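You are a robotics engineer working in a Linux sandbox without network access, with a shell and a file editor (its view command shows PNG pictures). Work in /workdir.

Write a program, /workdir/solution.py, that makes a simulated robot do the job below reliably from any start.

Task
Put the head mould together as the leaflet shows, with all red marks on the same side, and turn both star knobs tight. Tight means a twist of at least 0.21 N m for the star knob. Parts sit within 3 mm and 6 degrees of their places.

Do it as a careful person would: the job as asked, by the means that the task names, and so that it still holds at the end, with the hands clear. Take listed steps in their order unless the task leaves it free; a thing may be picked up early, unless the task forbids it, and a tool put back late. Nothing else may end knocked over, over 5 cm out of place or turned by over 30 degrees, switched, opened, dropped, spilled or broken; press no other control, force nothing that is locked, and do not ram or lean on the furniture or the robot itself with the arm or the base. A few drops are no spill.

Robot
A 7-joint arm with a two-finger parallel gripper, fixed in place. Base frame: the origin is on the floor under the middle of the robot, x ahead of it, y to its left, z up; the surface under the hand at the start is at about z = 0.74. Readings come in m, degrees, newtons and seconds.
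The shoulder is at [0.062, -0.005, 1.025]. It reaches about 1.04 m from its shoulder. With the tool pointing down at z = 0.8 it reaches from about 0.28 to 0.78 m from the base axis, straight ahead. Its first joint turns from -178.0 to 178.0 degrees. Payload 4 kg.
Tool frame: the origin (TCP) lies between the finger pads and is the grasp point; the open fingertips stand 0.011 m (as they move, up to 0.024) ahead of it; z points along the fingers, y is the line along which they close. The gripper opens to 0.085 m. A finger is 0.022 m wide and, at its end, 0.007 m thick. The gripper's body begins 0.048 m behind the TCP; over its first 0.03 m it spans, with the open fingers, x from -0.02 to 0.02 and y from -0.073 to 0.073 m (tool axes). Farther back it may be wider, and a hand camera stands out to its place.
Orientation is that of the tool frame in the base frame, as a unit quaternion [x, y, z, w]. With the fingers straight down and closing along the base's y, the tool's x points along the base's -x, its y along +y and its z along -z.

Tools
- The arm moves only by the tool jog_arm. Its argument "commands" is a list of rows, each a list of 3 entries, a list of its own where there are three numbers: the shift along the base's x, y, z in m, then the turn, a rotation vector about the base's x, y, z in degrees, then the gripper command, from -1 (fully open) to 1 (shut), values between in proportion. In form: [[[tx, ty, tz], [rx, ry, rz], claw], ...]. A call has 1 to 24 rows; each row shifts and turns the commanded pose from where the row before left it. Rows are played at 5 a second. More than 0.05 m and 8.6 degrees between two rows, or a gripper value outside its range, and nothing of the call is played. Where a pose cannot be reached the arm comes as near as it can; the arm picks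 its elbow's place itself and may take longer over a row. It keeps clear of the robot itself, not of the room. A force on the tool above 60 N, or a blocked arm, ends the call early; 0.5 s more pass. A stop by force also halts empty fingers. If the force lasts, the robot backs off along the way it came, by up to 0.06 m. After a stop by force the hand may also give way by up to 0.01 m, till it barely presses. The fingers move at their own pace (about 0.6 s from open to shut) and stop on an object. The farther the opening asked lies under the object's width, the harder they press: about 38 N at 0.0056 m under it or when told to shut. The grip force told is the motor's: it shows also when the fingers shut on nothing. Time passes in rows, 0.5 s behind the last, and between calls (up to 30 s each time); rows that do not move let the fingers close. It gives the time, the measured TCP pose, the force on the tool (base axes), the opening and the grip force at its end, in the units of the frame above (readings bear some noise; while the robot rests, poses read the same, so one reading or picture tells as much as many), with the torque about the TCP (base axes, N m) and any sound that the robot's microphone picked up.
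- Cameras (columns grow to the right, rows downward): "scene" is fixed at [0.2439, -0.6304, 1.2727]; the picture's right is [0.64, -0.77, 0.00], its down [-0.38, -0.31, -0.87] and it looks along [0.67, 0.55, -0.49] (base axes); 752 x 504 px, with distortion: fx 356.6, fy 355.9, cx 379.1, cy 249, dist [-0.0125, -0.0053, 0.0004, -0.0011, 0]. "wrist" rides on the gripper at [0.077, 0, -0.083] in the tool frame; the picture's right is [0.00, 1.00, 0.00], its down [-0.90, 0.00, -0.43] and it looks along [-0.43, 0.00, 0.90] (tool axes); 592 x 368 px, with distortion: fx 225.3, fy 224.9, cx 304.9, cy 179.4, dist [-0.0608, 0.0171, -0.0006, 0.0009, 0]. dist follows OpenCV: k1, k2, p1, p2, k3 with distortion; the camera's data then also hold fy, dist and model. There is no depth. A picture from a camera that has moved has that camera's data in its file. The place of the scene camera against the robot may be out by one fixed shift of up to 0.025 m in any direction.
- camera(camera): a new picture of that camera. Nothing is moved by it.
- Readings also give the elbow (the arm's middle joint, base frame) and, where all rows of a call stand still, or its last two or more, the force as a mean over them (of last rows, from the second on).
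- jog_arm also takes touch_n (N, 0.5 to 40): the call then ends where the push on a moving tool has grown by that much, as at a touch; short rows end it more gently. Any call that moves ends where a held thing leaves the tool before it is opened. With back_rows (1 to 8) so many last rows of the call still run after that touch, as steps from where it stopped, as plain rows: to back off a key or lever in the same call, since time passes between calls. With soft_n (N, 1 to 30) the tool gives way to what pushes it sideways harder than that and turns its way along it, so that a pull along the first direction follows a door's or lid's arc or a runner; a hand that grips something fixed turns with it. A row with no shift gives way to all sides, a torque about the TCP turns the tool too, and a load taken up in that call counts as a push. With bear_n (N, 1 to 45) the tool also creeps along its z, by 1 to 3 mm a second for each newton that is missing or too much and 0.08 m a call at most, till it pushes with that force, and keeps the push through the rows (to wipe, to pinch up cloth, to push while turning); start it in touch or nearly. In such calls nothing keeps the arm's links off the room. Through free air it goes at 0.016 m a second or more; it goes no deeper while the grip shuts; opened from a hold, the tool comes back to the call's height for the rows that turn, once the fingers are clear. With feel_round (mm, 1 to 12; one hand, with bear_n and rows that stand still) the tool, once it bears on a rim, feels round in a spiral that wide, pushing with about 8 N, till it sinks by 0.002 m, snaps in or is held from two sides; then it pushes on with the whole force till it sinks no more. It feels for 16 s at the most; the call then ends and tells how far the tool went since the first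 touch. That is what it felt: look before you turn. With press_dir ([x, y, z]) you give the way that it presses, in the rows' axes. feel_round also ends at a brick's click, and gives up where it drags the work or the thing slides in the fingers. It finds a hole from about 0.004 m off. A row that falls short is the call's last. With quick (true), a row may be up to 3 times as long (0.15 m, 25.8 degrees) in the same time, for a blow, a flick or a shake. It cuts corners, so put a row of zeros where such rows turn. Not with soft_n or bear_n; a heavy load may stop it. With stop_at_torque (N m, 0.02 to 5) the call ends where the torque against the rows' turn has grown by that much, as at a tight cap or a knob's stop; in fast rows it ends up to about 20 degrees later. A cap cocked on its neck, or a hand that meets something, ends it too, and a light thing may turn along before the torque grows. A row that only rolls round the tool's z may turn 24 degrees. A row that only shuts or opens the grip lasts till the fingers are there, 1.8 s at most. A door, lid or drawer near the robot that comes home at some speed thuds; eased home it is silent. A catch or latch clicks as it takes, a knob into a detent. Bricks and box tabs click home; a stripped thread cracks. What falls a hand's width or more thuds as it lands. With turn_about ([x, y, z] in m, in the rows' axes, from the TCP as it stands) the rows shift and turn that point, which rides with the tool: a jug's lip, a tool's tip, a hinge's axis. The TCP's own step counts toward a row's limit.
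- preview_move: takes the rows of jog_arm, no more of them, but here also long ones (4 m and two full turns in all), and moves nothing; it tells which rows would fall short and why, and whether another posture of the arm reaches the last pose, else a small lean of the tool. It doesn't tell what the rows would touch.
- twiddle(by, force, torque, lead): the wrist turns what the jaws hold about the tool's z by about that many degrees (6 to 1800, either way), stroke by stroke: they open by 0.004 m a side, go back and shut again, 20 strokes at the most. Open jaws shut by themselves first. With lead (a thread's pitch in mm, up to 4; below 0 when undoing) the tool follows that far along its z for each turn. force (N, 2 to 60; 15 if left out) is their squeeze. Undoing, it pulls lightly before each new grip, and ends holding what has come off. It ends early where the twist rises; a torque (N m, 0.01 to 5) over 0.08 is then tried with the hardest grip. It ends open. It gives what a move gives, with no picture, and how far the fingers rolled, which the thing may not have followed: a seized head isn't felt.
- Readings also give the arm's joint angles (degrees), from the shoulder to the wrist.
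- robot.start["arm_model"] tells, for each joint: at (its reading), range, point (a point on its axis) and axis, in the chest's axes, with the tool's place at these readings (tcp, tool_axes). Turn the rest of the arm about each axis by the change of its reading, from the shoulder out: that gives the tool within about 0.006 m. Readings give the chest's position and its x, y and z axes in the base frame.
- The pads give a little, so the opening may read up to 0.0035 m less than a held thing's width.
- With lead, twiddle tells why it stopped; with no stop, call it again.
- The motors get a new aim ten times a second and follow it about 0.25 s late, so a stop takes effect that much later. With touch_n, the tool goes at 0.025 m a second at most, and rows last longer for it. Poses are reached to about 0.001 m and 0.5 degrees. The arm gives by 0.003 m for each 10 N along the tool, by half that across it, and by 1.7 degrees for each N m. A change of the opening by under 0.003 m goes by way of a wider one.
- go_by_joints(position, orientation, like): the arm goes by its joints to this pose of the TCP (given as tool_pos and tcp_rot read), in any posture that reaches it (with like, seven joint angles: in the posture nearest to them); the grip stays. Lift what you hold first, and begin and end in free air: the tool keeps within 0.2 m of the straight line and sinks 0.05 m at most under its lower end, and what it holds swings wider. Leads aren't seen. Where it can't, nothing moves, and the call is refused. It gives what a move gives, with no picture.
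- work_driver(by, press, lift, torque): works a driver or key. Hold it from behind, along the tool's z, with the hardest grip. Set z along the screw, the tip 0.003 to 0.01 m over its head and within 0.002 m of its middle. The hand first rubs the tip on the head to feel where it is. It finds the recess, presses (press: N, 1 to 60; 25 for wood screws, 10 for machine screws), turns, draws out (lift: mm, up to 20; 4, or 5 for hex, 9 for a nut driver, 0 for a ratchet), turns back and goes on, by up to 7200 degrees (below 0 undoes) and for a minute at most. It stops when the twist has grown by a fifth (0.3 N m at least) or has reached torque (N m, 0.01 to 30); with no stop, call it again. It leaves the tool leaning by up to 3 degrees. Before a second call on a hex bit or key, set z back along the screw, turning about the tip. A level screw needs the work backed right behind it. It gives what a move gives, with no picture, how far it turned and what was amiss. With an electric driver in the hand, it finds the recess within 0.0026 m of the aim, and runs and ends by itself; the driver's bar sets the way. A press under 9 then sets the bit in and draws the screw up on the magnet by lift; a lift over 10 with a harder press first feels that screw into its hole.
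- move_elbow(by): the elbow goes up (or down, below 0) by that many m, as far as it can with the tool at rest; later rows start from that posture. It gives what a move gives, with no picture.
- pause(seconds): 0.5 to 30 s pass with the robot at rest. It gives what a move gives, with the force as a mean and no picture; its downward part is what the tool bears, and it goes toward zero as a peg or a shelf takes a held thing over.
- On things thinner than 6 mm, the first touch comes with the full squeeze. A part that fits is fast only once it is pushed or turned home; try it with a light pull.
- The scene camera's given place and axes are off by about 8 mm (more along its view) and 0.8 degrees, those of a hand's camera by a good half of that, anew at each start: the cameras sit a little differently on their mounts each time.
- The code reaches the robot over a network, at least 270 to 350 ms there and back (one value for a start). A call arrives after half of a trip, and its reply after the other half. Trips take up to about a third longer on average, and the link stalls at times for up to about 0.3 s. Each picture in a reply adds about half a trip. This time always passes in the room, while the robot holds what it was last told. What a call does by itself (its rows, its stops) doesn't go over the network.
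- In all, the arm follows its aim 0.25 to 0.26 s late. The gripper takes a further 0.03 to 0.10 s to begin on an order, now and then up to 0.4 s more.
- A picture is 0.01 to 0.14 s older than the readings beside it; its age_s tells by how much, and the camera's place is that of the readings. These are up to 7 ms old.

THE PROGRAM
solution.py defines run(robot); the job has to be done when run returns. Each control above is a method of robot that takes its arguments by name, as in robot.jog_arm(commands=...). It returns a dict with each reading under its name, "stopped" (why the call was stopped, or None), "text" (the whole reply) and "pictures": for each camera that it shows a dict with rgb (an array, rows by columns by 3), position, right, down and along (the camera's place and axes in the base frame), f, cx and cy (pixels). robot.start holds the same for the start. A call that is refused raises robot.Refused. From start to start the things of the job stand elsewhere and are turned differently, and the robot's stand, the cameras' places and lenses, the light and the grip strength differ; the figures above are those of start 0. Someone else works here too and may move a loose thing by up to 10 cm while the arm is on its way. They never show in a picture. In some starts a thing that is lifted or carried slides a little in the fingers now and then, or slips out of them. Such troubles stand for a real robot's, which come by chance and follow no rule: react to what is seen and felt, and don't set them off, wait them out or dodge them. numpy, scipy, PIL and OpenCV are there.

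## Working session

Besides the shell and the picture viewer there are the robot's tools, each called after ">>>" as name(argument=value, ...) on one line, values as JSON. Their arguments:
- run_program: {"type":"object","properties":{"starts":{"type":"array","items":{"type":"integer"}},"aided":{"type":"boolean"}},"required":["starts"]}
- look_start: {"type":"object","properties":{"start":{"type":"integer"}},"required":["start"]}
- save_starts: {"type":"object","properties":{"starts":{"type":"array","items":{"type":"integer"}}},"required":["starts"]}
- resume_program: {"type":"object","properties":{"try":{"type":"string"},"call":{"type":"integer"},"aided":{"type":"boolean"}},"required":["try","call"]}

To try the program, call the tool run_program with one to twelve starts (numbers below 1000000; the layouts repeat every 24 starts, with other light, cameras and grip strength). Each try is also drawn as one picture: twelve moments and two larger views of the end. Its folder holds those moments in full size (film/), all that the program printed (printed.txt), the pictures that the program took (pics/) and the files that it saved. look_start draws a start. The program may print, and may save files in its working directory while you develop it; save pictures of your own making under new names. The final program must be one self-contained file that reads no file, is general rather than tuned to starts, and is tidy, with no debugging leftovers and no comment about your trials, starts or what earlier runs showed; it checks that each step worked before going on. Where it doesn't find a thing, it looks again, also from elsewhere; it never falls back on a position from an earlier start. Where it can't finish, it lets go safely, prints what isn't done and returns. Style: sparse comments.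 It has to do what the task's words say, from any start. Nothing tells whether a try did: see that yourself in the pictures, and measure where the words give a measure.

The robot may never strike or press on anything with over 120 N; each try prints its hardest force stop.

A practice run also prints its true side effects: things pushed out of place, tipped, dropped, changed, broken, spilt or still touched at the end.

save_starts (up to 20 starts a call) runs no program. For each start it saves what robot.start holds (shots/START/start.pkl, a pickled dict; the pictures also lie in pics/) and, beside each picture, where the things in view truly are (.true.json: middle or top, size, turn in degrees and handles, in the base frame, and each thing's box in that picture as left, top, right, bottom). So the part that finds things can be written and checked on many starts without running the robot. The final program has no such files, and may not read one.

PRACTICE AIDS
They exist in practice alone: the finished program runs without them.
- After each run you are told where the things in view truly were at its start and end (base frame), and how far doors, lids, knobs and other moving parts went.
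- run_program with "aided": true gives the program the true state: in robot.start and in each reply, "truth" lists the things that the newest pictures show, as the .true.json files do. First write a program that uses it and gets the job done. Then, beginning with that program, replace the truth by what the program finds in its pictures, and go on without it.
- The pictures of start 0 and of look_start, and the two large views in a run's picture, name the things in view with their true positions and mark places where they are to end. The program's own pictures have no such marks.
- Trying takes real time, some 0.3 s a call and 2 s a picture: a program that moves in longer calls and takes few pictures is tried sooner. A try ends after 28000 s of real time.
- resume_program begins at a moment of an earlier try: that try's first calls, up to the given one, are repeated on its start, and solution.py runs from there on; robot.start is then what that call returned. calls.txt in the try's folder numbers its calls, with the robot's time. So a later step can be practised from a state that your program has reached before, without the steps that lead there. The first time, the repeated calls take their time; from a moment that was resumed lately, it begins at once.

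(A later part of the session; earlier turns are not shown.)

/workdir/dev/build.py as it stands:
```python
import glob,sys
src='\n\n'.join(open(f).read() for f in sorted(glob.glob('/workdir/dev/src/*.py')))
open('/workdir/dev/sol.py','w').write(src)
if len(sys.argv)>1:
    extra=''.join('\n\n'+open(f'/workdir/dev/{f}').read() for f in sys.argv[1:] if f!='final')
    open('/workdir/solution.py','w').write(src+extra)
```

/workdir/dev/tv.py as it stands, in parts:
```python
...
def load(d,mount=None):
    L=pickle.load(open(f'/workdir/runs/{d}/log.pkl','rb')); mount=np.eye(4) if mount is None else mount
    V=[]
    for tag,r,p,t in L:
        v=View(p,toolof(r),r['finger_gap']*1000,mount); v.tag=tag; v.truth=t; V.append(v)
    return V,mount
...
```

```bash
cd /workdir/runs/018_start97; ls pics | wc -l; ls pics | head -8; python3 - <<'E'
import json,glob
for f in sorted(glob.glob('pics/*.json')):
    j=json.load(open(f))
    print(f[5:], [round(x*1000) for x in j['position']], [round(x,2) for x in j['along']], end=' | ')
    print()
E
```

```text
278
000_scene.json
000_scene.png
000_wrist.json
000_wrist.png
004_wrist.json
004_wrist.png
008_wrist.json
008_wrist.png
000_scene.json [245, 637, 1428] [0.7, -0.36, -0.62] | 
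000_wrist.json [376, 100, 1179] [0.43, -0.0, -0.9] | 
004_wrist.json [510, 0, 1160] [0.08, -0.0, -1.0] | 
008_wrist.json [444, 50, 1015] [0.06, 0.18, -0.98] | 
012_wrist.json [581, -6, 968] [-0.56, 0.43, -0.71] | 
016_wrist.json [529, 227, 968] [-0.33, -0.63, -0.7] | 
020_wrist.json [430, 118, 1015] [0.12, -0.14, -0.98] | 
024_wrist.json [425, -207, 1040] [-0.06, 0.03, -1.0] | 
027_wrist.json [479, -13, 1040] [-0.06, 0.0, -1.0] | 
031_wrist.json [436, 186, 1040] [-0.05, -0.03, -1.0] | 
035_wrist.json [305, 341, 1040] [-0.03, -0.05, -1.0] | 
039_wrist.json [498, 493, 1040] [0.03, 0.03, -1.0] | 
042_wrist.json [630, 333, 1040] [0.04, 0.02, -1.0] | 
046_wrist.json [705, 141, 1040] [0.04, 0.01, -1.0] | 
050_wrist.json [717, -66, 1040] [0.04, -0.0, -1.0] | 
054_wrist.json [664, -265, 1040] [0.04, -0.02, -1.0] | 
060_wrist.json [381, -385, 998] [0.37, 0.21, -0.9] | 
062_wrist.json [381, -385, 910] [0.37, 0.21, -0.9] | 
074_wrist.json [473, 195, 924] [-0.05, -0.43, -0.9] | 
079_wrist.json [472, 196, 889] [-0.04, -0.43, -0.9] | 
094_wrist.json [473, 198, 918] [-0.05, -0.43, -0.9] | 
100_wrist.json [794, -91, 1009] [-0.21, 0.21, -0.96] | 
103_wrist.json [793, -92, 920] [-0.21, 0.22, -0.95] | 
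112_wrist.json [452, -7, 966] [0.03, 0.29, -0.96] | 
116_wrist.json [450, -6, 898] [0.03, 0.29, -0.96] | 
131_wrist.json [450, -6, 930] [0.03, 0.29, -0.96] | 
137_wrist.json [569, 339, 999] [0.06, -0.43, -0.9] | 
139_wrist.json [569, 339, 903] [0.06, -0.43, -0.9] | 
149_wrist.json [473, 197, 966] [-0.05, -0.43, -0.9] | 
153_wrist.json [473, 197, 905] [-0.05, -0.43, -0.9] | 
167_wrist.json [473, 196, 920] [-0.05, -0.42, -0.9] | 
173_wrist.json [590, 423, 998] [-0.06, -0.42, -0.9] | 
175_wrist.json [589, 422, 904] [-0.06, -0.43, -0.9] | 
187_wrist.json [529, 190, 1015] [0.01, 0.18, -0.98] | 
190_wrist.json [675, 167, 967] [-0.65, 0.29, -0.7] | 
193_wrist.json [569, 382, 967] [-0.17, -0.69, -0.7] | 
197_wrist.json [499, 252, 1015] [0.15, -0.1, -0.98] | 
200_wrist.json [447, -162, 1040] [-0.06, 0.02, -1.0] | 
203_wrist.json [478, 39, 1040] [-0.06, -0.01, -1.0] | 
207_wrist.json [410, 231, 1040] [-0.05, -0.04, -1.0] | 
210_wrist.json [436, 542, 1040] [0.02, 0.04, -1.0] | 
213_wrist.json [585, 399, 1040] [0.03, 0.03, -1.0] | 
216_wrist.json [683, 217, 1040] [0.04, 0.01, -1.0] | 
219_wrist.json [719, 15, 1040] [0.05, 0.0, -1.0] | 
223_wrist.json [691, -190, 1040] [0.04, -0.01, -1.0] | 
228_wrist.json [564, 381, 998] [-0.02, -0.43, -0.9] | 
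230_wrist.json [563, 381, 904] [-0.02, -0.43, -0.9] | 
242_wrist.json [467, 132, 965] [-0.05, -0.43, -0.9] | 
246_wrist.json [466, 131, 905] [-0.05, -0.43, -0.9] | 
260_wrist.json [466, 131, 919] [-0.06, -0.43, -0.9] | 
265_wrist.json [493, 290, 998] [-0.29, -0.32, -0.9] | 
267_wrist.json [492, 290, 892] [-0.29, -0.31, -0.9] | 
284_wrist.json [457, 44, 959] [0.05, 0.43, -0.9] | 
288_wrist.json [456, 45, 910] [0.05, 0.43, -0.9] | 
301_wrist.json [456, 42, 943] [0.05, 0.43, -0.9] | 
307_wrist.json [672, 238, 974] [0.62, -0.24, -0.75] | 
309_wrist.json [670, 237, 871] [0.62, -0.24, -0.75] | 
321_wrist.json [468, 152, 934] [-0.08, -0.66, -0.75] | 
326_wrist.json [467, 152, 884] [-0.07, -0.66, -0.75] | 
334_wrist.json [468, 150, 882] [-0.07, -0.65, -0.76] | 
337_wrist.json [468, 151, 884] [-0.07, -0.65, -0.76] | 
341_wrist.json [468, 150, 882] [-0.08, -0.65, -0.76] | 
349_wrist.json [469, 150, 883] [-0.07, -0.64, -0.76] | 
357_wrist.json [468, 151, 882] [-0.07, -0.64, -0.76] | 
368_wrist.json [467, 152, 877] [-0.07, -0.64, -0.76] | 
383_wrist.json [467, 150, 922] [-0.07, -0.63, -0.77] | 
388_wrist.json [680, -27, 998] [0.03, 0.43, -0.9] | 
390_wrist.json [681, -27, 891] [0.02, 0.43, -0.9] | 
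403_wrist.json [397, 16, 956] [0.05, 0.42, -0.9] | 
407_wrist.json [453, 12, 944] [0.04, 0.42, -0.91] | 
420_wrist.json [452, 12, 960] [0.05, 0.42, -0.91] | 
426_wrist.json [695, -96, 974] [0.64, 0.16, -0.75] | 
428_wrist.json [695, -96, 907] [0.64, 0.16, -0.75] | 
441_wrist.json [682, -89, 1015] [0.1, 0.15, -0.98] | 
444_wrist.json [738, -155, 967] [-0.41, 0.58, -0.7] | 
448_wrist.json [753, 50, 967] [-0.5, -0.51, -0.7] | 
451_wrist.json [687, -8, 1015] [0.08, -0.17, -0.98] | 
454_wrist.json [397, -250, 1040] [-0.05, 0.04, -1.0] | 
457_wrist.json [475, -63, 1040] [-0.06, 0.01, -1.0] | 
460_wrist.json [455, 140, 1040] [-0.05, -0.02, -1.0] | 
463_wrist.json [344, 309, 1040] [-0.04, -0.05, -1.0] | 
466_wrist.json [554, 437, 1040] [0.03, 0.03, -1.0] | 
469_wrist.json [665, 263, 1040] [0.04, 0.02, -1.0] | 
473_wrist.json [717, 62, 1040] [0.04, 0.0, -1.0] | 
476_wrist.json [704, -144, 1040] [0.04, -0.01, -1.0] | 
479_wrist.json [628, -336, 1040] [0.04, -0.02, -1.0] | 
484_wrist.json [707, -47, 987] [0.54, -0.12, -0.83] | 
486_wrist.json [706, -48, 884] [0.54, -0.12, -0.83] | 
498_wrist.json [692, -68, 899] [-0.11, 0.3, -0.95] | 
507_wrist.json [665, -9, 1026] [0.1, 0.04, -0.99] | 
509_wrist.json [663, -10, 925] [0.11, 0.04, -0.99] | 
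521_wrist.json [634, 116, 823] [0.25, -0.94, -0.22] | 
527_wrist.json [681, -89, 1015] [0.1, 0.15, -0.98] | 
531_wrist.json [737, -155, 967] [-0.41, 0.58, -0.7] | 
534_wrist.json [754, 49, 967] [-0.5, -0.5, -0.7] | 
537_wrist.json [688, -8, 1015] [0.08, -0.17, -0.98] | 
540_wrist.json [645, -27, 1015] [0.09, 0.16, -0.98] | 
543_wrist.json [747, -108, 966] [-0.46, 0.54, -0.7] | 
546_wrist.json [744, 126, 967] [-0.45, -0.55, -0.7] | 
550_wrist.json [644, 42, 1015] [0.09, -0.16, -0.98] | 
553_wrist.json [447, -162, 1040] [-0.06, 0.02, -1.0] | 
556_wrist.json [477, 38, 1040] [-0.06, -0.0, -1.0] | 
559_wrist.json [411, 230, 1040] [-0.05, -0.03, -1.0] | 
562_wrist.json [434, 542, 1040] [0.03, 0.04, -1.0] | 
565_wrist.json [585, 400, 1040] [0.03, 0.03, -1.0] | 
568_wrist.json [683, 218, 1040] [0.04, 0.02, -1.0] | 
571_wrist.json [719, 15, 1040] [0.04, 0.0, -1.0] | 
574_wrist.json [692, -190, 1040] [0.04, -0.01, -1.0] | 
579_wrist.json [713, -135, 959] [-0.24, 0.72, -0.65] | 
581_wrist.json [713, -136, 859] [-0.23, 0.72, -0.65] | 
591_wrist.json [619, -9, 939] [0.57, -0.0, -0.82] | 
599_wrist.json [668, 70, 998] [0.0, -0.43, -0.9] | 
601_wrist.json [670, 69, 930] [-0.0, -0.43, -0.9] | 
612_wrist.json [536, 78, 980] [-0.43, 0.04, -0.9] | 
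616_wrist.json [535, 79, 970] [-0.42, 0.04, -0.91] | 
627_wrist.json [536, 79, 970] [-0.42, 0.05, -0.9] | 
632_wrist.json [592, -66, 998] [-0.14, 0.41, -0.9] | 
634_wrist.json [594, -65, 895] [-0.14, 0.41, -0.9] | 
645_wrist.json [539, 192, 960] [-0.4, -0.17, -0.9] | 
649_wrist.json [540, 190, 958] [-0.4, -0.18, -0.9] | 
662_wrist.json [539, 192, 990] [-0.4, -0.18, -0.9] | 
665_wrist.json [538, 189, 971] [-0.4, -0.17, -0.9] | 
679_wrist.json [529, 113, 973] [-0.34, 0.26, -0.9] | 
691_wrist.json [528, 113, 970] [-0.34, 0.26, -0.9] | 
700_wrist.json [806, -202, 1008] [-0.3, -0.06, -0.95] | 
702_wrist.json [806, -201, 908] [-0.29, -0.07, -0.95] | 
715_wrist.json [445, -48, 972] [0.03, 0.3, -0.95] | 
719_wrist.json [444, -47, 959] [0.04, 0.31, -0.95] | 
728_wrist.json [445, -48, 992] [0.04, 0.3, -0.95] | 
731_wrist.json [445, -61, 971] [0.04, 0.43, -0.9] | 
738_wrist.json [391, 63, 971] [0.34, -0.26, -0.9] | 
752_wrist.json [390, 61, 970] [0.35, -0.26, -0.9] | 
767_wrist.json [393, 143, 968] [0.42, 0.11, -0.9] | 
780_wrist.json [379, -3, 968] [0.42, 0.1, -0.9] | 
788_wrist.json [394, 144, 965] [0.42, 0.1, -0.9] | 
796_wrist.json [376, -4, 964] [0.42, 0.1, -0.9] | 
803_wrist.json [393, 143, 966] [0.42, 0.1, -0.9] | 
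810_wrist.json [478, -57, 965] [-0.15, 0.41, -0.9] | 
819_wrist.json [501, 89, 964] [-0.18, 0.39, -0.9] | 
```

```bash
cd /workdir/dev; cat dbg.py; cat mont.py; cat show.sh
```

```text
import pickle, time, traceback
np.set_printoptions(precision=1, suppress=True, linewidth=200)
_F = None; _LOG = []; _J = []; _T0 = time.time(); _TAG = []
def _p(*a):
    global _F
    if _F is None: _F = open('dbg.txt', 'w')
    print(f"{_J[0].arm.state['t'] if _J else 0:6.1f} {time.time()-_T0:5.0f} #{len(_LOG)-1}", *a, file=_F, flush=True)
def _d(t): return t and f"{t.kind.name[:5]} {t.T[:3,3]} y{heading(t.T[:3,0]):.1f} t{tilt(t.T):.1f} s{t.score:.2f} e{t.edges:.2f}"
def _wrap(cls, name, after=None, before=None):
    f = getattr(cls, name)
    def g(self, *a, **k):
        b = before(self, *a, **k) if before else None
        _TAG.append(name)
        try: r = f(self, *a, **k)
        finally: _TAG.pop()
        if after: after(self, r, b, *a, **k)
        return r
    setattr(cls, name, g)
def _state(j):
    e = lambda t: t and (t.kind.name, t.T.copy())
    return dict(mount=j.arm.mount.copy(), base=e(j.base), loose=[e(t) for t in j.loose], seats=[e(s.part) for s in j.seats], held=[e(t) for t in j.in_hand], tags=list(_TAG))
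def _look(self):
    r = self.robot.camera(camera='wrist'); p = r['pictures']['wrist']
    _LOG.append((_state(_J[0]), {k: v for k, v in self.state.items() if k not in ('pictures', 'truth')}, p, r.get('truth')))
    return View(p, self.tool, self.gap, self.mount)
Arm.look = _look
def _init(self, *a): Exception.__init__(self, *a); _p('SETBACK', *a)
Setback.__init__ = _init
def _stop(self, r, b, *a, **k):
    s = self.state
    if not r: _p('  stop', _TAG[-1:], (s['stopped'] or 'reach/none')[:60], self.tool[:3, 3], s['contact_force'], 'gap', round(self.gap, 1), s['joint angles'] if not s['stopped'] else '')
_wrap(Arm, 'jog', _stop); _wrap(Arm, 'swing_to', _stop)
_wrap(Arm, 'settle', lambda s, r, b, T, *a: (norm((T - s.tool)[:2, 3]) > 0.6 or norm(turn_between(s.tool, T)) > 1.2) and _p('  settle', (T - s.tool)[:3, 3], turn_between(s.tool, T)))
_wrap(Job, '__init__', lambda s, r, b, *a: _J.append(s))
_wrap(Job, 'survey', lambda s, r, b, *a: _p('survey', _d(s.base), 'mount', s.arm.mount[:3, 3], *['\n        ' + _d(t) for t in s.loose]))
_wrap(Job, 'track_base', lambda s, r, b, v: (not r or norm((s.base.T - b)[:3, 3]) > 0.5 or abs(turn_between(b, s.base.T)[2]) > 0.4) and _p('  base', r, (s.base.T - b)[:2, 3], round(turn_between(b, s.base.T)[2], 2), round(judge(Thing(BASE, s.base.T), v, s.others(s.base)).edges, 2)), lambda s, v: s.base.T.copy())
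_wrap(Job, 'pick', lambda s, r, b, g: _p('  picked gap', round(s.arm.gap, 1), 'hold', g.hold[:3, 3], 'moved', (g.thing.T - b)[:3, 3], s.arm.state['joint angles']),
      lambda s, g: (_p('PICK', _d(g.thing), f'w{g.width} lean {180-tilt(g.tool):.0f} roll {roll_of(g.tool):.0f} open {g.opening-g.width} cost {g.cost:.1f}'), g.thing.T.copy())[1])
_wrap(Job, 'gauge_hold', lambda s, v, b: _p('  hold', (inv(s.held.hold) - inv(b))[:3, 3], turn_between(inv(b), inv(s.held.hold)), round(judge(s.in_hand[0], [v], s.assembly).edges, 2)), lambda s: s.held.hold.copy())
_wrap(Bench, 'choose', lambda s, r, b, w, c: len(w) < 6 and c and _p('  choose', *['\n            ' + _d(t) + f' ev{t.evidence:.0f}' for t in sorted(c, key=lambda t: -t.evidence)[:4]]))
_wrap(Job, 'insert', lambda s, r, b, seat, *a: _p('  in', (inv(s.place_of(seat)) @ s.in_hand[0].T)[:3, 3], s.arm.state['joint angles']))
_wrap(Job, 'inspect', lambda s, r, b, seat: _p('  SEATED', _d(seat.part), (inv(s.place_of(seat)) @ seat.part.T)[:3, 3]))
_wrap(Job, 'put_down', lambda s, r, b, g: _p('  put down', _d(r)))
_wrap(Job, 'gauge_knob', lambda s, r, b, seat: _p('  knob', seat.offset[0, 3], 'gap', round(seat.thread_left, 2), round(seat.part.T[2,3]-s.level-78, 2), _d(seat.part)))
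_wrap(Job, 'turn_knob', lambda s, r, b, seat, by, *a: _p('  turned', round(by), a, r, {k: v for k, v in s.arm.state.items() if k in ('fingers rolled', 'strokes')}, [l for l in s.arm.state['text'].split('\n') if 'sound' in l or 'crack' in l]))
_S = []
_wrap(Arm, 'jog', lambda s, r, b, steps, **k: _S.append((_TAG[-1:], np.sum([x[0] for x in steps], 0), np.sum([x[1] for x in steps], 0), b, s.tool, s.gap)), lambda s, *a, **k: s.tool)
_run = run
def run(robot):
    try: _run(robot)
    except Exception: _p(traceback.format_exc()); print('CRASH')
    finally: _p('END'); pickle.dump(_LOG, open('log.pkl', 'wb')); pickle.dump(_S, open('jogs.pkl', 'wb'))
import cv2,sys,numpy as np,os
def mont(files,out,cols=2,scale=1.,rot=True,crop=None):
    ims=[]
    for f in files:
        im=cv2.imread(f) if isinstance(f,str) else f
        if crop: im=im[crop[1]:crop[3],crop[0]:crop[2]]
        if rot: im=im[::-1,::-1]
        im=cv2.resize(im,None,fx=scale,fy=scale,interpolation=cv2.INTER_CUBIC if scale>1 else cv2.INTER_AREA)
        if isinstance(f,str): cv2.putText(im,os.path.basename(f)[:12],(3,14),0,0.5,(0,255,255),1)
        ims.append(im)
    h=max(i.shape[0] for i in ims);w=max(i.shape[1] for i in ims)
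    ims=[np.pad(i,((0,h-i.shape[0]),(0,w-i.shape[1]),(0,0))) for i in ims]
    while len(ims)%cols: ims.append(ims[0]*0)
    cv2.imwrite(out,np.vstack([np.hstack(ims[i:i+cols]) for i in range(0,len(ims),cols)]))
if __name__=='__main__':
    import argparse
    p=argparse.ArgumentParser();p.add_argument('f',nargs='+');p.add_argument('-o',default='/tmp/a.png');p.add_argument('-c',type=int,default=2);p.add_argument('-s',type=float,default=1);p.add_argument('-n',action='store_true');p.add_argument('--crop',type=int,nargs=4)
    a=p.parse_args();mont(a.f,a.o,a.c,a.s,not a.n,a.crop)
#!/bin/bash
awk '/choose/{print; getline; print; next} /^        [ a-z]/{next} {print}' /workdir/runs/$1/dbg.txt | grep -v "  hold \|  base True\|settle\|changed by as much\|survey\|choose\|   in \[" | sed 's/ hold \[.*//' | cut -c1-150
```

```bash
cd /workdir/runs/018_start97/pics; python3 /workdir/dev/mont.py 428_wrist.png 441_wrist.png 486_wrist.png 498_wrist.png 509_wrist.png 521_wrist.png 540_wrist.png 591_wrist.png -c 2 -s 1 -o /tmp/a.png; python3 /workdir/dev/mont.py 309_wrist.png 326_wrist.png 334_wrist.png 349_wrist.png 368_wrist.png 383_wrist.png -c 3 -s 2 --crop 190 100 430 340 -o /tmp/b.png
```

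```text
(no output)
```

View /tmp/a.png

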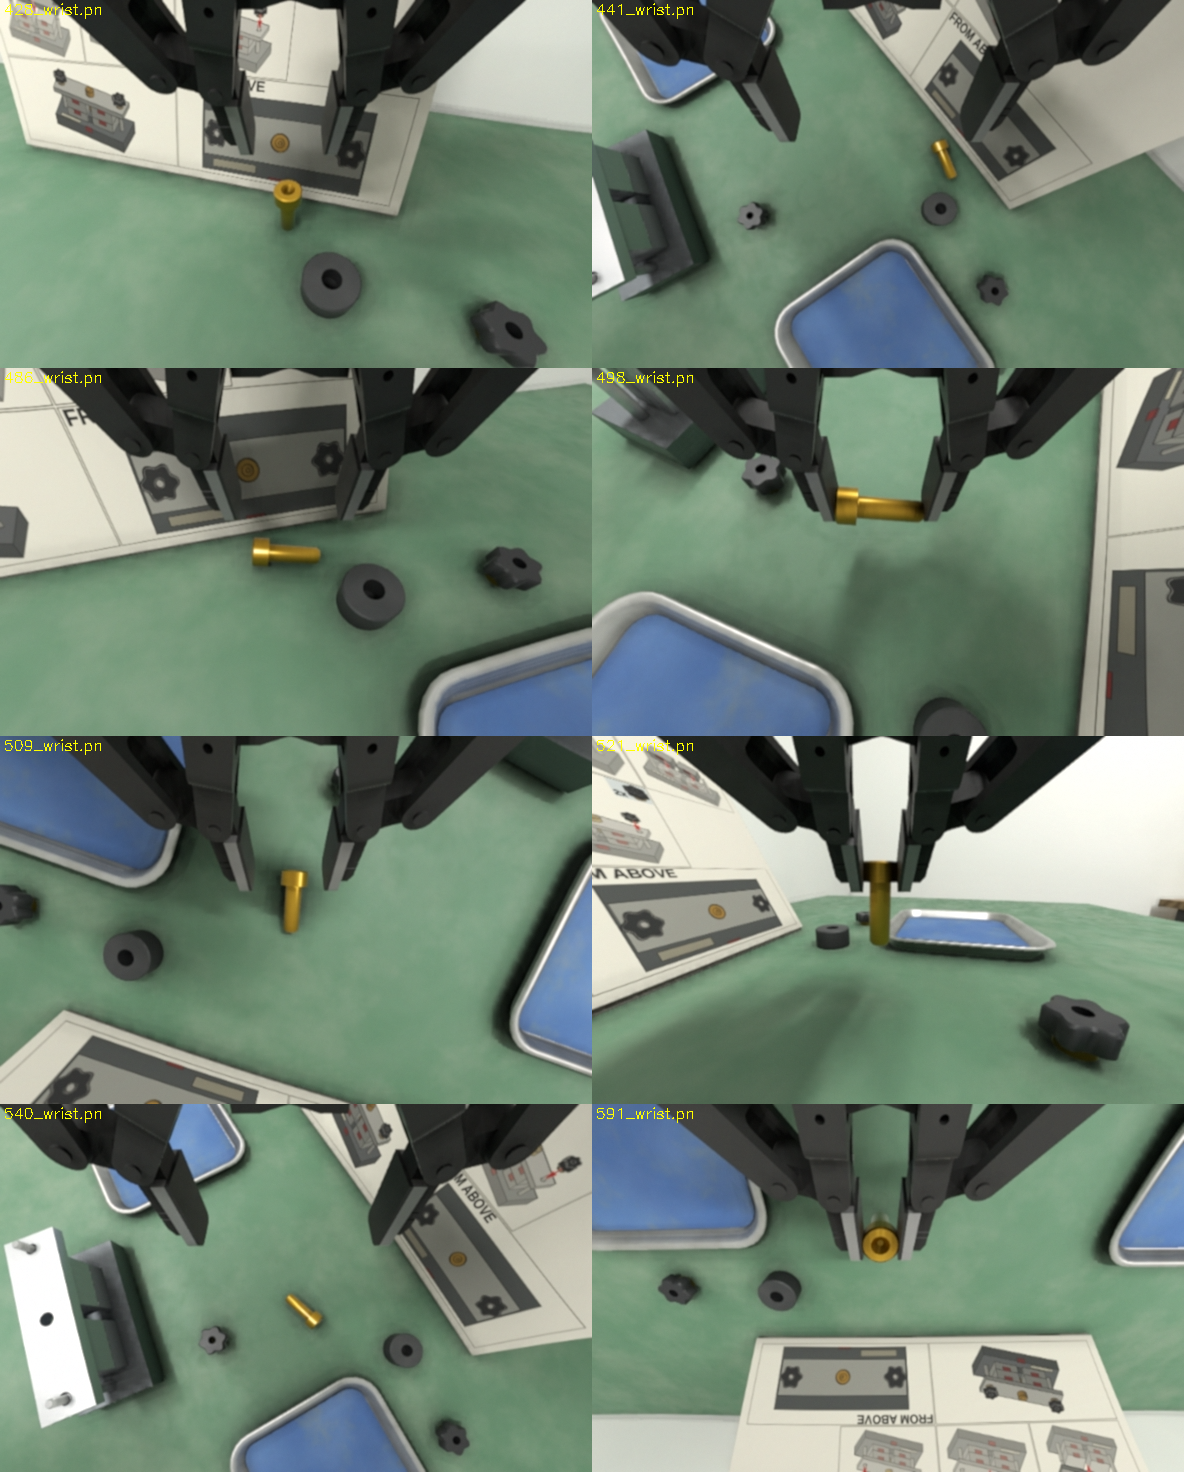

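View /tmp/b.png

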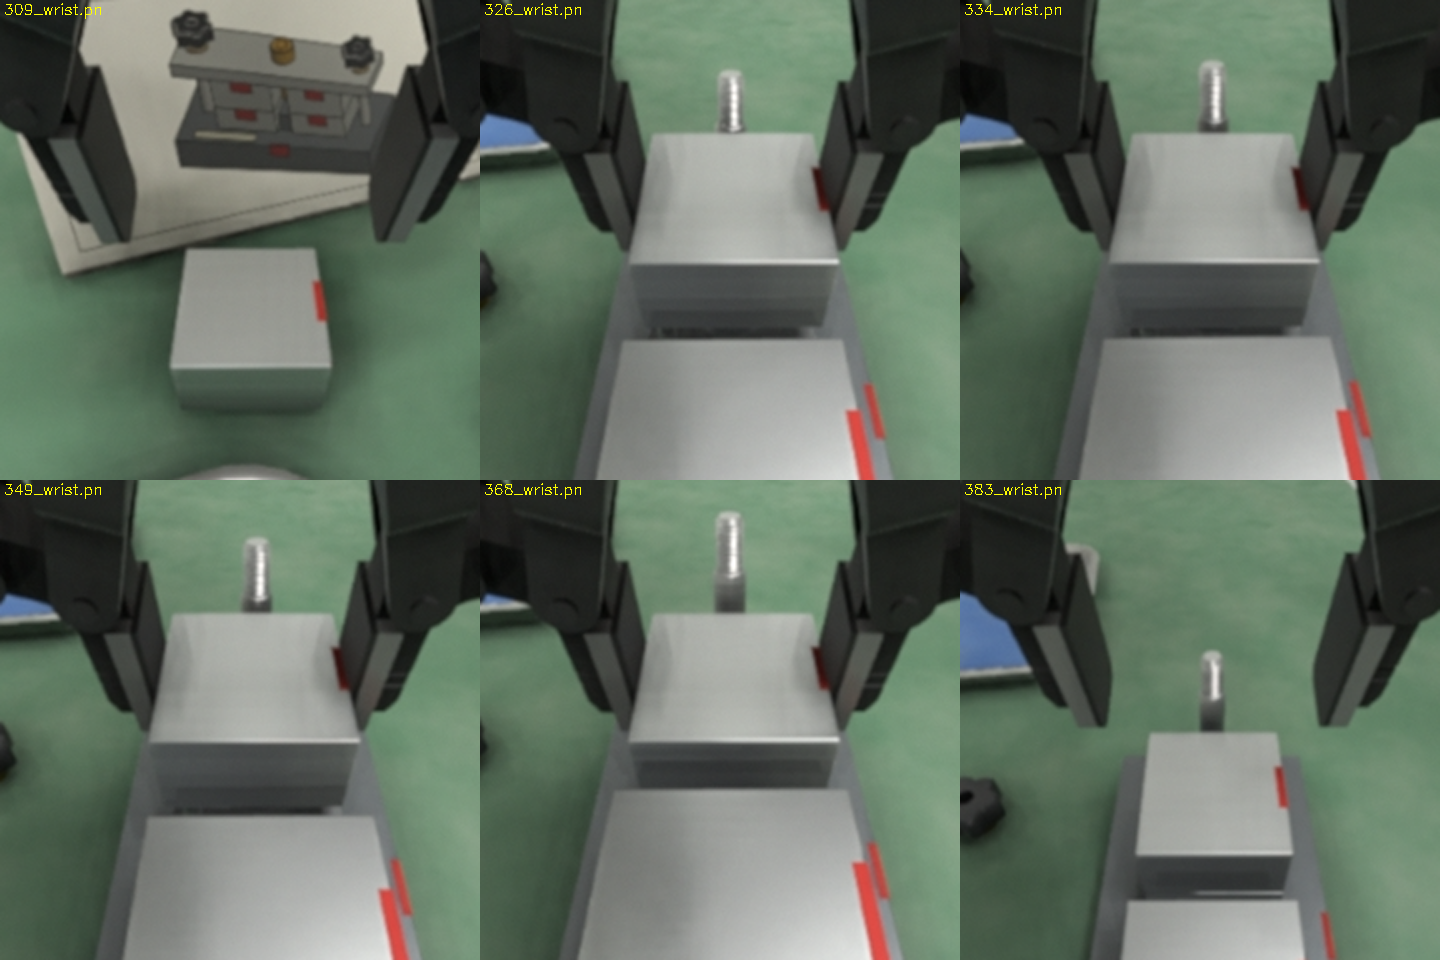

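```bash
cd /workdir/runs/018_start97; grep camera calls.txt | awk '{print $1,$2}' > /tmp/c.txt; ls pics/*_wrist.png | tail -n +2 | sed 's/pics.//' | paste /tmp/c.txt - | grep " *\(428\|441\|509\|521\|527\|591\)_"; sed -n 470,505p calls.txt
```

```text
384 686.9	428_wrist.png
397 707.3	441_wrist.png
461 852.3	509_wrist.png
473 870.7	521_wrist.png
479 888.7	527_wrist.png
540 1038.3	591_wrist.png
470 864.8 s jog_arm
471 869.3 s jog_arm
472 870.4 s jog_arm
473 870.7 s camera
474 872.2 s jog_arm
475 873.3 s jog_arm
476 875.2 s jog_arm
477 886.7 s go_by_joints
478 888.3 s jog_arm
479 888.7 s camera
480 894.0 s go_by_joints
481 895.1 s jog_arm
482 895.4 s camera
483 901.1 s go_by_joints
484 902.1 s jog_arm
485 902.5 s camera
486 907.8 s go_by_joints
487 908.9 s jog_arm
488 909.3 s camera
489 923.3 s go_by_joints
490 924.3 s jog_arm
491 924.6 s camera
492 930.3 s go_by_joints
493 931.3 s jog_arm
494 931.7 s camera
495 937.3 s go_by_joints
496 938.4 s jog_arm
497 938.7 s camera
498 944.3 s go_by_joints
499 945.4 s jog_arm
500 945.7 s camera
501 953.4 s go_by_joints
502 954.5 s jog_arm
503 954.8 s camera
504 957.3 s go_by_joints
505 958.4 s jog_arm
```

```bash
cd /workdir; cp solution.py dev/final_v1.py; cat > solution.py <<'E'
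def run(robot):
    print(robot.start['stopped']); print(robot.start['text'][:900])
    robot.camera(camera='wrist')
E
```

```text
(no output)
```

>>> resume_program(try="018_start97", call=475)

```text
start 97: the program ran to its end; ended at 874 s after 1 calls; force stops 0; side effects: none; picture: runs/019_start97/film.png
truly, at the start (base frame, m): mould base middle [0.461, 0.087, 0.785], turned -96.0 degrees; core pin middle [0.749, -0.047, 0.756], turned -74.0 degrees; lower mould block middle [0.58, 0.347, 0.76], turned -98.0 degrees; upper mould block middle [0.764, 0.201, 0.752], turned -21.0 degrees; core pin middle [0.447, -0.347, 0.756], turned -131.0 degrees; lower mould block middle [0.58, 0.263, 0.76], turned -82.0 degrees; upper mould block middle [0.442, 0.232, 0.752], turned 48.0 degrees; clamp plate middle [0.685, 0.05, 0.745], turned -93.0 degrees; sprue bush middle [0.793, -0.071, 0.763], turned -179.0 degrees; star knob middle [0.568, 0.006, 0.75], turned -11.0 degrees; star knob middle [0.745, -0.215, 0.75], turned 132.0 degrees; block tray middle [0.62, 0.305, 0.748], turned -90.0 degrees
truly, at the end (base frame, m): mould base middle [0.461, 0.087, 0.785], turned -96.0 degrees; lower mould block middle [0.457, 0.054, 0.774], turned -96.0 degrees; upper mould block middle [0.457, 0.054, 0.796], turned -96.0 degrees; lower mould block middle [0.464, 0.12, 0.774], turned -96.0 degrees; upper mould block middle [0.464, 0.12, 0.796], turned -96.0 degrees; clamp plate middle [0.461, 0.088, 0.813], turned -96.0 degrees; sprue bush middle [0.673, -0.013, 0.749], turned 29.0 degrees; star knob middle [0.568, 0.006, 0.75], turned -11.0 degrees; star knob middle [0.745, -0.215, 0.75], turned 132.0 degrees; drilled block middle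 [0.75, -0.11, 0.75], turned -90.0 degrees; pin tray middle [0.61, -0.2, 0.748], turned -90.0 degrees; leaflet middle [0.919, 0.05, 0.873], turned -90.0 degrees; block tray middle [0.62, 0.305, 0.748], turned -90.0 degrees
stopped in row 1: the held thing left the tool; the commanded pose is now the measured one
t: 873.3
tool_pos: [0.6647, 0.0066, 0.8043]
tcp_rot: [0.55, 0.714, -0.263, 0.346]
contact_force: [1.3, 0.6, 1.4]
torque: [0.16, 0.04, -0.05]
finger_gap: 0.0001
finger_force: 21.9
joint angles: [46.4, 69.9, 47.4, 74.5, 9.1, 52.8, 76.4]
elbow: [0.3405, 0.2842, 1.1638]
joints allow a turn about the tool's z of: [300.0, -120.0]
chest position: [-0.0001, 0.0001, 1.0247]
chest axes: [[1.0, 0.0, 0.0], [0.0, 1.0, 0.0], [0.0, 0.0, 1.0]]
stopped in row 1: the held thing left the tool; the commanded pose is now the measured one
```

>>> resume_program(try="018_start97", call=476)

```text
start 97: the program ran to its end; ended at 876 s after 1 calls; force stops 0; side effects: none; picture: runs/020_start97/film.png
truly, at the start (base frame, m): mould base middle [0.461, 0.087, 0.785], turned -96.0 degrees; core pin middle [0.749, -0.047, 0.756], turned -74.0 degrees; lower mould block middle [0.58, 0.347, 0.76], turned -98.0 degrees; upper mould block middle [0.764, 0.201, 0.752], turned -21.0 degrees; core pin middle [0.447, -0.347, 0.756], turned -131.0 degrees; lower mould block middle [0.58, 0.263, 0.76], turned -82.0 degrees; upper mould block middle [0.442, 0.232, 0.752], turned 48.0 degrees; clamp plate middle [0.685, 0.05, 0.745], turned -93.0 degrees; sprue bush middle [0.793, -0.071, 0.763], turned -179.0 degrees; star knob middle [0.568, 0.006, 0.75], turned -11.0 degrees; star knob middle [0.745, -0.215, 0.75], turned 132.0 degrees; block tray middle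 [0.62, 0.305, 0.748], turned -90.0 degrees
truly, at the end (base frame, m): mould base middle [0.461, 0.087, 0.785], turned -96.0 degrees; lower mould block middle [0.457, 0.054, 0.774], turned -96.0 degrees; upper mould block middle [0.457, 0.054, 0.796], turned -96.0 degrees; lower mould block middle [0.464, 0.12, 0.774], turned -96.0 degrees; upper mould block middle [0.464, 0.12, 0.796], turned -96.0 degrees; clamp plate middle [0.461, 0.088, 0.813], turned -96.0 degrees; sprue bush middle [0.673, -0.013, 0.749], turned 29.0 degrees; star knob middle [0.568, 0.006, 0.75], turned -11.0 degrees; star knob middle [0.745, -0.215, 0.75], turned 132.0 degrees; drilled block middle [0.75, -0.11, 0.75], turned -90.0 degrees; leaflet middle [0.919, 0.05, 0.873], turned -90.0 degrees; pin tray middle [0.61, -0.2, 0.748], turned -90.0 degrees; block tray middle [0.62, 0.305, 0.748], turned -90.0 degrees
None
t: 875.2
tool_pos: [0.6634, 0.0083, 0.915]
tcp_rot: [0.549, 0.715, -0.263, 0.344]
contact_force: [0.8, 0.6, -0.1]
torque: [0.04, -0.03, -0.01]
finger_gap: 0.0001
finger_force: 21.9
joint angles: [47.2, 59.4, 49.5, 73.2, 12.0, 60.7, 82.9]
elbow: [0.3145, 0.2642, 1.2338]
joints allow a turn about the tool's z of: [300.0, -110.0]
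chest position: [-0.0001, 0.0001, 1.0247]
chest axes: [[1.0, 0.0, 0.0], [0.0, 1.0, 0.0], [0.0, 0.0, 1.0]]
```

```bash
cd /workdir/runs/018_start97; sed -n 526,580p calls.txt | paste - - -
```

```text
526 1018.8 s go_by_joints	527 1019.9 s jog_arm	528 1020.2 s camera
529 1022.3 s jog_arm	530 1022.6 s camera	531 1023.9 s jog_arm
532 1025.2 s jog_arm	533 1026.4 s jog_arm	534 1028.8 s jog_arm
535 1030.1 s jog_arm	536 1031.3 s jog_arm	537 1032.6 s jog_arm
538 1036.9 s jog_arm	539 1038.0 s jog_arm	540 1038.3 s camera
541 1039.8 s jog_arm	542 1042.6 s jog_arm	543 1043.8 s jog_arm
544 1047.7 s jog_arm	545 1049.0 s jog_arm	546 1056.0 s go_by_joints
547 1057.0 s jog_arm	548 1057.4 s camera	549 1059.1 s jog_arm
550 1059.4 s camera	551 1060.7 s jog_arm	552 1063.3 s jog_arm
553 1064.6 s jog_arm	554 1065.9 s jog_arm	555 1067.1 s jog_arm
556 1068.4 s jog_arm	557 1072.7 s jog_arm	558 1073.7 s jog_arm
559 1074.8 s jog_arm	560 1075.1 s camera	561 1076.7 s jog_arm
562 1077.8 s jog_arm	563 1079.2 s jog_arm	564 1079.5 s camera
565 1080.9 s jog_arm	566 1082.2 s jog_arm	567 1083.4 s jog_arm
568 1084.7 s jog_arm	569 1085.9 s jog_arm	570 1087.2 s jog_arm
571 1091.4 s jog_arm	572 1092.7 s jog_arm	573 1094.1 s jog_arm
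574 1095.2 s jog_arm	575 1095.5 s camera	576 1104.4 s jog_arm
577 1105.9 s jog_arm	578 1110.2 s go_by_joints	579 1111.2 s jog_arm
580 1111.5 s camera		
```

>>> resume_program(try="018_start97", call=544)

```text
start 97: the program ran to its end; ended at 1048 s after 1 calls; force stops 0; side effects: none; picture: runs/021_start97/film.png
truly, at the start (base frame, m): mould base middle [0.461, 0.087, 0.785], turned -96.0 degrees; core pin middle [0.749, -0.047, 0.756], turned -74.0 degrees; lower mould block middle [0.58, 0.347, 0.76], turned -98.0 degrees; upper mould block middle [0.764, 0.201, 0.752], turned -21.0 degrees; core pin middle [0.447, -0.347, 0.756], turned -131.0 degrees; lower mould block middle [0.58, 0.263, 0.76], turned -82.0 degrees; upper mould block middle [0.442, 0.232, 0.752], turned 48.0 degrees; clamp plate middle [0.685, 0.05, 0.745], turned -93.0 degrees; sprue bush middle [0.793, -0.071, 0.763], turned -179.0 degrees; star knob middle [0.568, 0.006, 0.75], turned -11.0 degrees; star knob middle [0.745, -0.215, 0.75], turned 132.0 degrees; block tray middle [0.62, 0.305, 0.748], turned -90.0 degrees
truly, at the end (base frame, m): mould base middle [0.461, 0.087, 0.785], turned -96.0 degrees; lower mould block middle [0.457, 0.054, 0.774], turned -96.0 degrees; upper mould block middle [0.457, 0.054, 0.796], turned -96.0 degrees; lower mould block middle [0.464, 0.12, 0.774], turned -96.0 degrees; upper mould block middle [0.464, 0.12, 0.796], turned -96.0 degrees; clamp plate middle [0.461, 0.088, 0.813], turned -96.0 degrees; sprue bush middle [0.67, -0.007, 0.764], turned 150.0 degrees; star knob middle [0.568, 0.006, 0.75], turned -11.0 degrees; star knob middle [0.745, -0.215, 0.75], turned 132.0 degrees; drilled block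 middle [0.75, -0.11, 0.75], turned -90.0 degrees; pin tray middle [0.61, -0.2, 0.748], turned -90.0 degrees; leaflet middle [0.919, 0.05, 0.873], turned -90.0 degrees; block tray middle [0.62, 0.305, 0.748], turned -90.0 degrees
None
t: 1047.7
tool_pos: [0.6527, -0.0098, 0.9147]
tcp_rot: [0.866, 0.002, 0.499, -0.002]
contact_force: [0.8, 0.6, -0.1]
torque: [0.03, -0.02, -0.02]
finger_gap: 0.0297
finger_force: 0.0
joint angles: [-15.0, 36.0, -17.3, 129.0, -5.7, -44.0, 13.3]
elbow: [0.2975, -0.0668, 1.3648]
joints allow a turn about the tool's z of: [330.0, -330.0]
chest position: [-0.0001, 0.0001, 1.0247]
chest axes: [[1.0, 0.0, 0.0], [0.0, 1.0, 0.0], [0.0, 0.0, 1.0]]
```

```bash
cd /workdir/runs/018_start97; sed -n 604,765p calls.txt | sed 's/ s / /; s/jog_arm/j/' | paste - - - - - - 
```

```text
604 1143.9 j	605 1146.0 j	606 1147.3 j	607 1148.8 j	608 1149.9 j	609 1150.2 camera
610 1151.9 j	611 1153.2 j	612 1153.5 camera	613 1157.0 j	614 1159.2 j	615 1160.4 j
616 1161.7 j	617 1162.9 j	618 1164.2 j	619 1165.4 j	620 1166.7 j	621 1167.9 j
622 1227.5 twiddle	623 1228.9 j	624 1230.3 j	625 1230.7 camera	626 1232.6 j	627 1234.8 j
628 1236.1 j	629 1237.3 j	630 1238.6 j	631 1239.8 j	632 1241.1 j	633 1299.7 twiddle
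634 1301.2 j	635 1302.4 j	636 1302.8 camera	637 1304.7 j	638 1307.0 j	639 1308.2 j
640 1343.5 twiddle	641 1349.2 j	642 1350.5 j	643 1361.1 go_by_joints	644 1362.1 j	645 1362.5 camera
646 1364.5 j	647 1364.9 camera	648 1366.2 j	649 1367.5 j	650 1368.7 j	651 1369.9 j
652 1372.4 j	653 1373.6 j	654 1374.9 j	655 1376.2 j	656 1381.8 j	657 1382.9 j
658 1383.9 j	659 1384.3 camera	660 1385.9 j	661 1386.9 j	662 1388.2 j	663 1388.5 camera
664 1389.9 j	665 1391.2 j	666 1392.4 j	667 1393.7 j	668 1395.8 j	669 1397.4 j
670 1398.9 j	671 1399.9 j	672 1400.2 camera	673 1401.9 j	674 1403.1 j	675 1403.5 camera
676 1407.1 j	677 1409.3 j	678 1458.3 twiddle	679 1459.8 j	680 1461.0 j	681 1461.4 camera
682 1467.7 j	683 1469.1 j	684 1471.4 j	685 1472.6 j	686 1473.9 j	687 1475.1 j
688 1476.3 j	689 1477.6 j	690 1478.9 j	691 1480.1 j	692 1529.3 twiddle	693 1530.7 j
694 1532.0 j	695 1532.3 camera	696 1538.5 j	697 1540.0 j	698 1542.0 j	699 1543.3 j
700 1544.5 j	701 1545.8 j	702 1547.2 j	703 1548.4 j	704 1549.7 j	705 1550.9 j
706 1585.9 twiddle	707 1588.3 j	708 1589.6 j	709 1589.9 camera	710 1595.1 j	711 1597.2 j
712 1598.5 j	713 1599.7 j	714 1601.0 j	715 1602.2 j	716 1603.5 j	717 1604.7 j
718 1606.0 j	719 1614.4 twiddle	720 1616.9 j	721 1618.1 j	722 1618.5 camera	723 1623.8 j
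724 1625.8 j	725 1627.1 j	726 1635.5 twiddle	727 1637.9 j	728 1639.2 j	729 1639.5 camera
730 1644.8 j	731 1647.1 j	732 1648.3 j	733 1649.6 j	734 1657.7 twiddle	735 1660.1 j
736 1661.4 j	737 1661.7 camera	738 1667.0 j	739 1669.3 j	740 1670.5 j	741 1679.0 twiddle
742 1681.4 j	743 1682.7 j	744 1683.0 camera	745 1688.3 j	746 1690.6 j	747 1691.8 j
748 1704.6 twiddle	749 1707.1 j	750 1708.8 j	751 1709.1 camera	752 1711.6 j	753 1713.6 j
754 1714.9 j	755 1716.1 j	756 1728.5 twiddle	757 1731.0 j	758 1732.2 j	759 1732.6 camera
760 1735.9 j	761 1738.1 j	762 1739.4 j	763 1740.7 j	764 1751.8 twiddle	765 1753.2 j
```

```bash
cd /workdir/dev; python3 build.py final; cmp ../solution.py final_v1.py && echo same
```

```text
same
```

>>> run_program(starts=[119,112,114,116,117])

```text
start 119: the program ran to its end; ended at 1460 s after 607 calls; force stops 0; side effects: none; picture: runs/022_start119/film.png
truly, at the start (base frame, m): mould base middle [0.538, 0.046, 0.785], turned -63.0 degrees; core pin middle [0.73, -0.238, 0.756], turned 91.0 degrees; lower mould block middle [0.34, 0.228, 0.756], turned 84.0 degrees; upper mould block middle [0.77, 0.053, 0.752], turned -53.0 degrees; core pin middle [0.76, -0.158, 0.756], turned 27.0 degrees; lower mould block middle [0.597, 0.292, 0.76], turned -91.0 degrees; upper mould block middle [0.699, 0.3, 0.756], turned -13.0 degrees; clamp plate middle [0.677, 0.058, 0.745], turned -103.0 degrees; sprue bush middle [0.696, -0.069, 0.763], turned -45.0 degrees; star knob middle [0.489, -0.116, 0.75], turned -27.0 degrees; star knob middle [0.551, -0.153, 0.754], turned 77.0 degrees; block tray middle [0.643, 0.327, 0.748], turned -99.0 degrees; drilled block middle [0.75, -0.11, 0.75], turned -90.0 degrees; pin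 tray middle [0.61, -0.2, 0.748], turned -90.0 degrees; leaflet middle [0.919, 0.05, 0.873], turned -90.0 degrees
truly, at the end (base frame, m): mould base middle [0.538, 0.046, 0.785], turned -62.0 degrees; lower mould block middle [0.553, 0.016, 0.774], turned -62.0 degrees; upper mould block middle [0.554, 0.016, 0.796], turned -63.0 degrees; lower mould block middle [0.522, 0.075, 0.774], turned -62.0 degrees; upper mould block middle [0.522, 0.075, 0.796], turned -62.0 degrees; clamp plate middle [0.537, 0.046, 0.813], turned -62.0 degrees; sprue bush middle [0.537, 0.046, 0.805], turned 131.0 degrees; star knob middle [0.504, 0.111, 0.828], turned 37.0 degrees; star knob middle [0.571, -0.019, 0.828], turned -95.0 degrees; pin tray middle [0.61, -0.2, 0.748], turned -90.0 degrees; drilled block middle [0.75, -0.11, 0.75], turned -90.0 degrees; leaflet middle [0.919, 0.05, 0.873], turned -90.0 degrees; block tray middle [0.643, 0.327, 0.748], turned -99.0 degrees
Setback: the lower block slipped out of the fingers.
Setback: the lower block is not where it was.
The mould is together and tight.

start 112: the program ran to its end; ended at 1258 s after 558 calls; force stops 0; side effects: none; picture: runs/022_start112/film.png
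truly, at the start (base frame, m): mould base middle [0.584, 0.059, 0.785], turned -88.0 degrees; core pin middle [0.766, 0.004, 0.756], turned -90.0 degrees; lower mould block middle [0.612, 0.349, 0.76], turned -95.0 degrees; upper mould block middle [0.466, 0.246, 0.752], turned 100.0 degrees; core pin middle [0.618, -0.207, 0.76], turned 29.0 degrees; lower mould block middle [0.616, 0.265, 0.76], turned -79.0 degrees; upper mould block middle [0.705, 0.304, 0.756], turned 140.0 degrees; clamp plate middle [0.692, 0.054, 0.745], turned -90.0 degrees; sprue bush middle [0.498, 0.037, 0.763], turned 151.0 degrees; star knob middle [0.678, -0.24, 0.75], turned 8.0 degrees; star knob middle [0.488, -0.087, 0.75], turned 136.0 degrees; block tray middle [0.654, 0.309, 0.748], turned -87.0 degrees
truly, at the end (base frame, m): mould base middle [0.584, 0.059, 0.785], turned -88.0 degrees; lower mould block middle [0.586, 0.026, 0.774], turned -88.0 degrees; upper mould block middle [0.583, 0.092, 0.796], turned -87.0 degrees; lower mould block middle [0.583, 0.091, 0.774], turned -88.0 degrees; upper mould block middle [0.586, 0.027, 0.796], turned -87.0 degrees; clamp plate middle [0.584, 0.059, 0.813], turned -88.0 degrees; sprue bush middle [0.584, 0.059, 0.805], turned -39.0 degrees; star knob middle [0.587, -0.014, 0.828], turned -20.0 degrees; star knob middle [0.581, 0.132, 0.828], turned -131.0 degrees; block tray middle [0.654, 0.309, 0.748], turned -87.0 degrees; drilled block middle [0.75, -0.11, 0.75], turned -90.0 degrees; leaflet middle [0.913, -0.005, 0.873], turned -89.0 degrees; pin tray middle [0.565, -0.244, 0.748], turned -75.0 degrees
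The mould is together and tight.

start 114: the program ran to its end; ended at 1592 s after 679 calls; force stops 0; side effects: none; picture: runs/022_start114/film.png
truly, at the start (base frame, m): mould base middle [0.519, 0.104, 0.785], turned 179.0 degrees; core pin middle [0.57, 0.01, 0.756], turned 141.0 degrees; lower mould block middle [0.559, 0.38, 0.76], turned -121.0 degrees; upper mould block middle [0.607, 0.3, 0.756], turned -93.0 degrees; core pin middle [0.631, -0.068, 0.756], turned 70.0 degrees; lower mould block middle [0.526, 0.303, 0.76], turned -105.0 degrees; upper mould block middle [0.769, 0.255, 0.752], turned 72.0 degrees; clamp plate middle [0.734, 0.036, 0.745], turned -101.0 degrees; sprue bush middle [0.663, 0.105, 0.763], turned -95.0 degrees; star knob middle [0.382, -0.173, 0.75], turned 33.0 degrees; star knob middle [0.433, -0.016, 0.75], turned -127.0 degrees; pin tray middle [0.61, -0.2, 0.748], turned -90.0 degrees; drilled block middle [0.75, -0.11, 0.75], turned -90.0 degrees
truly, at the end (base frame, m): mould base middle [0.518, 0.103, 0.785], turned 179.0 degrees; lower mould block middle [0.552, 0.103, 0.774], turned 179.0 degrees; upper mould block middle [0.552, 0.103, 0.796], turned 179.0 degrees; lower mould block middle [0.486, 0.104, 0.774], turned 179.0 degrees; upper mould block middle [0.486, 0.104, 0.796], turned 179.0 degrees; clamp plate middle [0.519, 0.104, 0.813], turned -1.0 degrees; sprue bush middle [0.519, 0.104, 0.805], turned -91.0 degrees; star knob middle [0.445, 0.104, 0.828], turned 109.0 degrees; star knob middle [0.591, 0.102, 0.828], turned -91.0 degrees; block tray middle [0.579, 0.326, 0.748], turned -113.0 degrees; drilled block middle [0.75, -0.11, 0.75], turned -90.0 degrees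; leaflet middle [0.919, 0.05, 0.873], turned -90.0 degrees; pin tray middle [0.61, -0.2, 0.748], turned -90.0 degrees
Setback: the core pin slipped out of the fingers.
Setback: the upper block is not where it was.
The mould is together and tight.

start 116: the program ran to its end; ended at 2100 s after 986 calls; force stops 0; side effects: none; picture: runs/022_start116/film.png
truly, at the start (base frame, m): mould base middle [0.587, -0.034, 0.785], turned -5.0 degrees; core pin middle [0.611, -0.284, 0.76], turned 141.0 degrees; lower mould block middle [0.671, 0.297, 0.76], turned -90.0 degrees; upper mould block middle [0.453, 0.081, 0.752], turned 119.0 degrees; core pin middle [0.48, -0.22, 0.756], turned -56.0 degrees; lower mould block middle [0.682, 0.214, 0.76], turned -74.0 degrees; upper mould block middle [0.807, 0.023, 0.752], turned 176.0 degrees; clamp plate middle [0.735, 0.0, 0.745], turned -93.0 degrees; sprue bush middle [0.651, -0.122, 0.763], turned -162.0 degrees; star knob middle [0.423, -0.255, 0.75], turned 141.0 degrees; star knob middle [0.596, -0.434, 0.75], turned 70.0 degrees; block tray middle [0.716, 0.261, 0.748], turned -82.0 degrees
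truly, at the end (base frame, m): mould base middle [0.587, -0.034, 0.785], turned -5.0 degrees; lower mould block middle [0.62, -0.037, 0.774], turned -5.0 degrees; upper mould block middle [0.555, -0.03, 0.796], turned -6.0 degrees; lower mould block middle [0.555, -0.031, 0.774], turned -5.0 degrees; upper mould block middle [0.621, -0.037, 0.796], turned -5.0 degrees; clamp plate middle [0.587, -0.034, 0.813], turned -5.0 degrees; sprue bush middle [0.587, -0.034, 0.805], turned -26.0 degrees; star knob middle [0.514, -0.027, 0.828], turned -69.0 degrees; star knob middle [0.66, -0.041, 0.828], turned -173.0 degrees; pin tray middle [0.66, -0.25, 0.748], turned -90.0 degrees; drilled block middle [0.8, -0.16, 0.75], turned -90.0 degrees; block tray middle [0.716, 0.261, 0.748], turned -82.0 degrees
Setback: the upper block would not go in.
Setback: the upper block slipped out of the fingers.
Setback: the sprue bush slipped out of the fingers.
Setback: the sprue bush slipped out of the fingers.
The mould is together and tight.

start 117: the program ran to its end; ended at 1266 s after 519 calls; force stops 0; side effects: none; picture: runs/022_start117/film.png
truly, at the start (base frame, m): mould base middle [0.453, 0.079, 0.785], turned -168.0 degrees; core pin middle [0.721, -0.011, 0.756], turned -104.0 degrees; lower mould block middle [0.477, 0.364, 0.76], turned -87.0 degrees; upper mould block middle [0.572, 0.364, 0.756], turned 171.0 degrees; core pin middle [0.527, -0.03, 0.756], turned 110.0 degrees; lower mould block middle [0.493, 0.282, 0.76], turned -71.0 degrees; upper mould block middle [0.666, 0.317, 0.752], turned 64.0 degrees; clamp plate middle [0.701, 0.11, 0.745], turned -86.0 degrees; sprue bush middle [0.641, 0.078, 0.763], turned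 -33.0 degrees; star knob middle [0.509, -0.247, 0.754], turned -161.0 degrees; star knob middle [0.728, -0.208, 0.75], turned 24.0 degrees; block tray middle [0.524, 0.331, 0.748], turned -79.0 degrees
truly, at the end (base frame, m): mould base middle [0.453, 0.079, 0.785], turned -168.0 degrees; lower mould block middle [0.42, 0.072, 0.774], turned -168.0 degrees; upper mould block middle [0.485, 0.086, 0.796], turned -168.0 degrees; lower mould block middle [0.485, 0.086, 0.774], turned -168.0 degrees; upper mould block middle [0.42, 0.072, 0.796], turned -168.0 degrees; clamp plate middle [0.453, 0.08, 0.813], turned 12.0 degrees; sprue bush middle [0.453, 0.08, 0.805], turned 175.0 degrees; star knob middle [0.524, 0.095, 0.828], turned -126.0 degrees; star knob middle [0.381, 0.064, 0.828], turned -46.0 degrees; block tray middle [0.524, 0.331, 0.748], turned -79.0 degrees; drilled block middle [0.75, -0.11, 0.75], turned -90.0 degrees; pin tray middle [0.539, -0.234, 0.748], turned -98.0 degrees; leaflet middle [0.904, 0.058, 0.873], turned -87.0 degrees
Setback: the star knob is not where it was.
The mould is together and tight.
```

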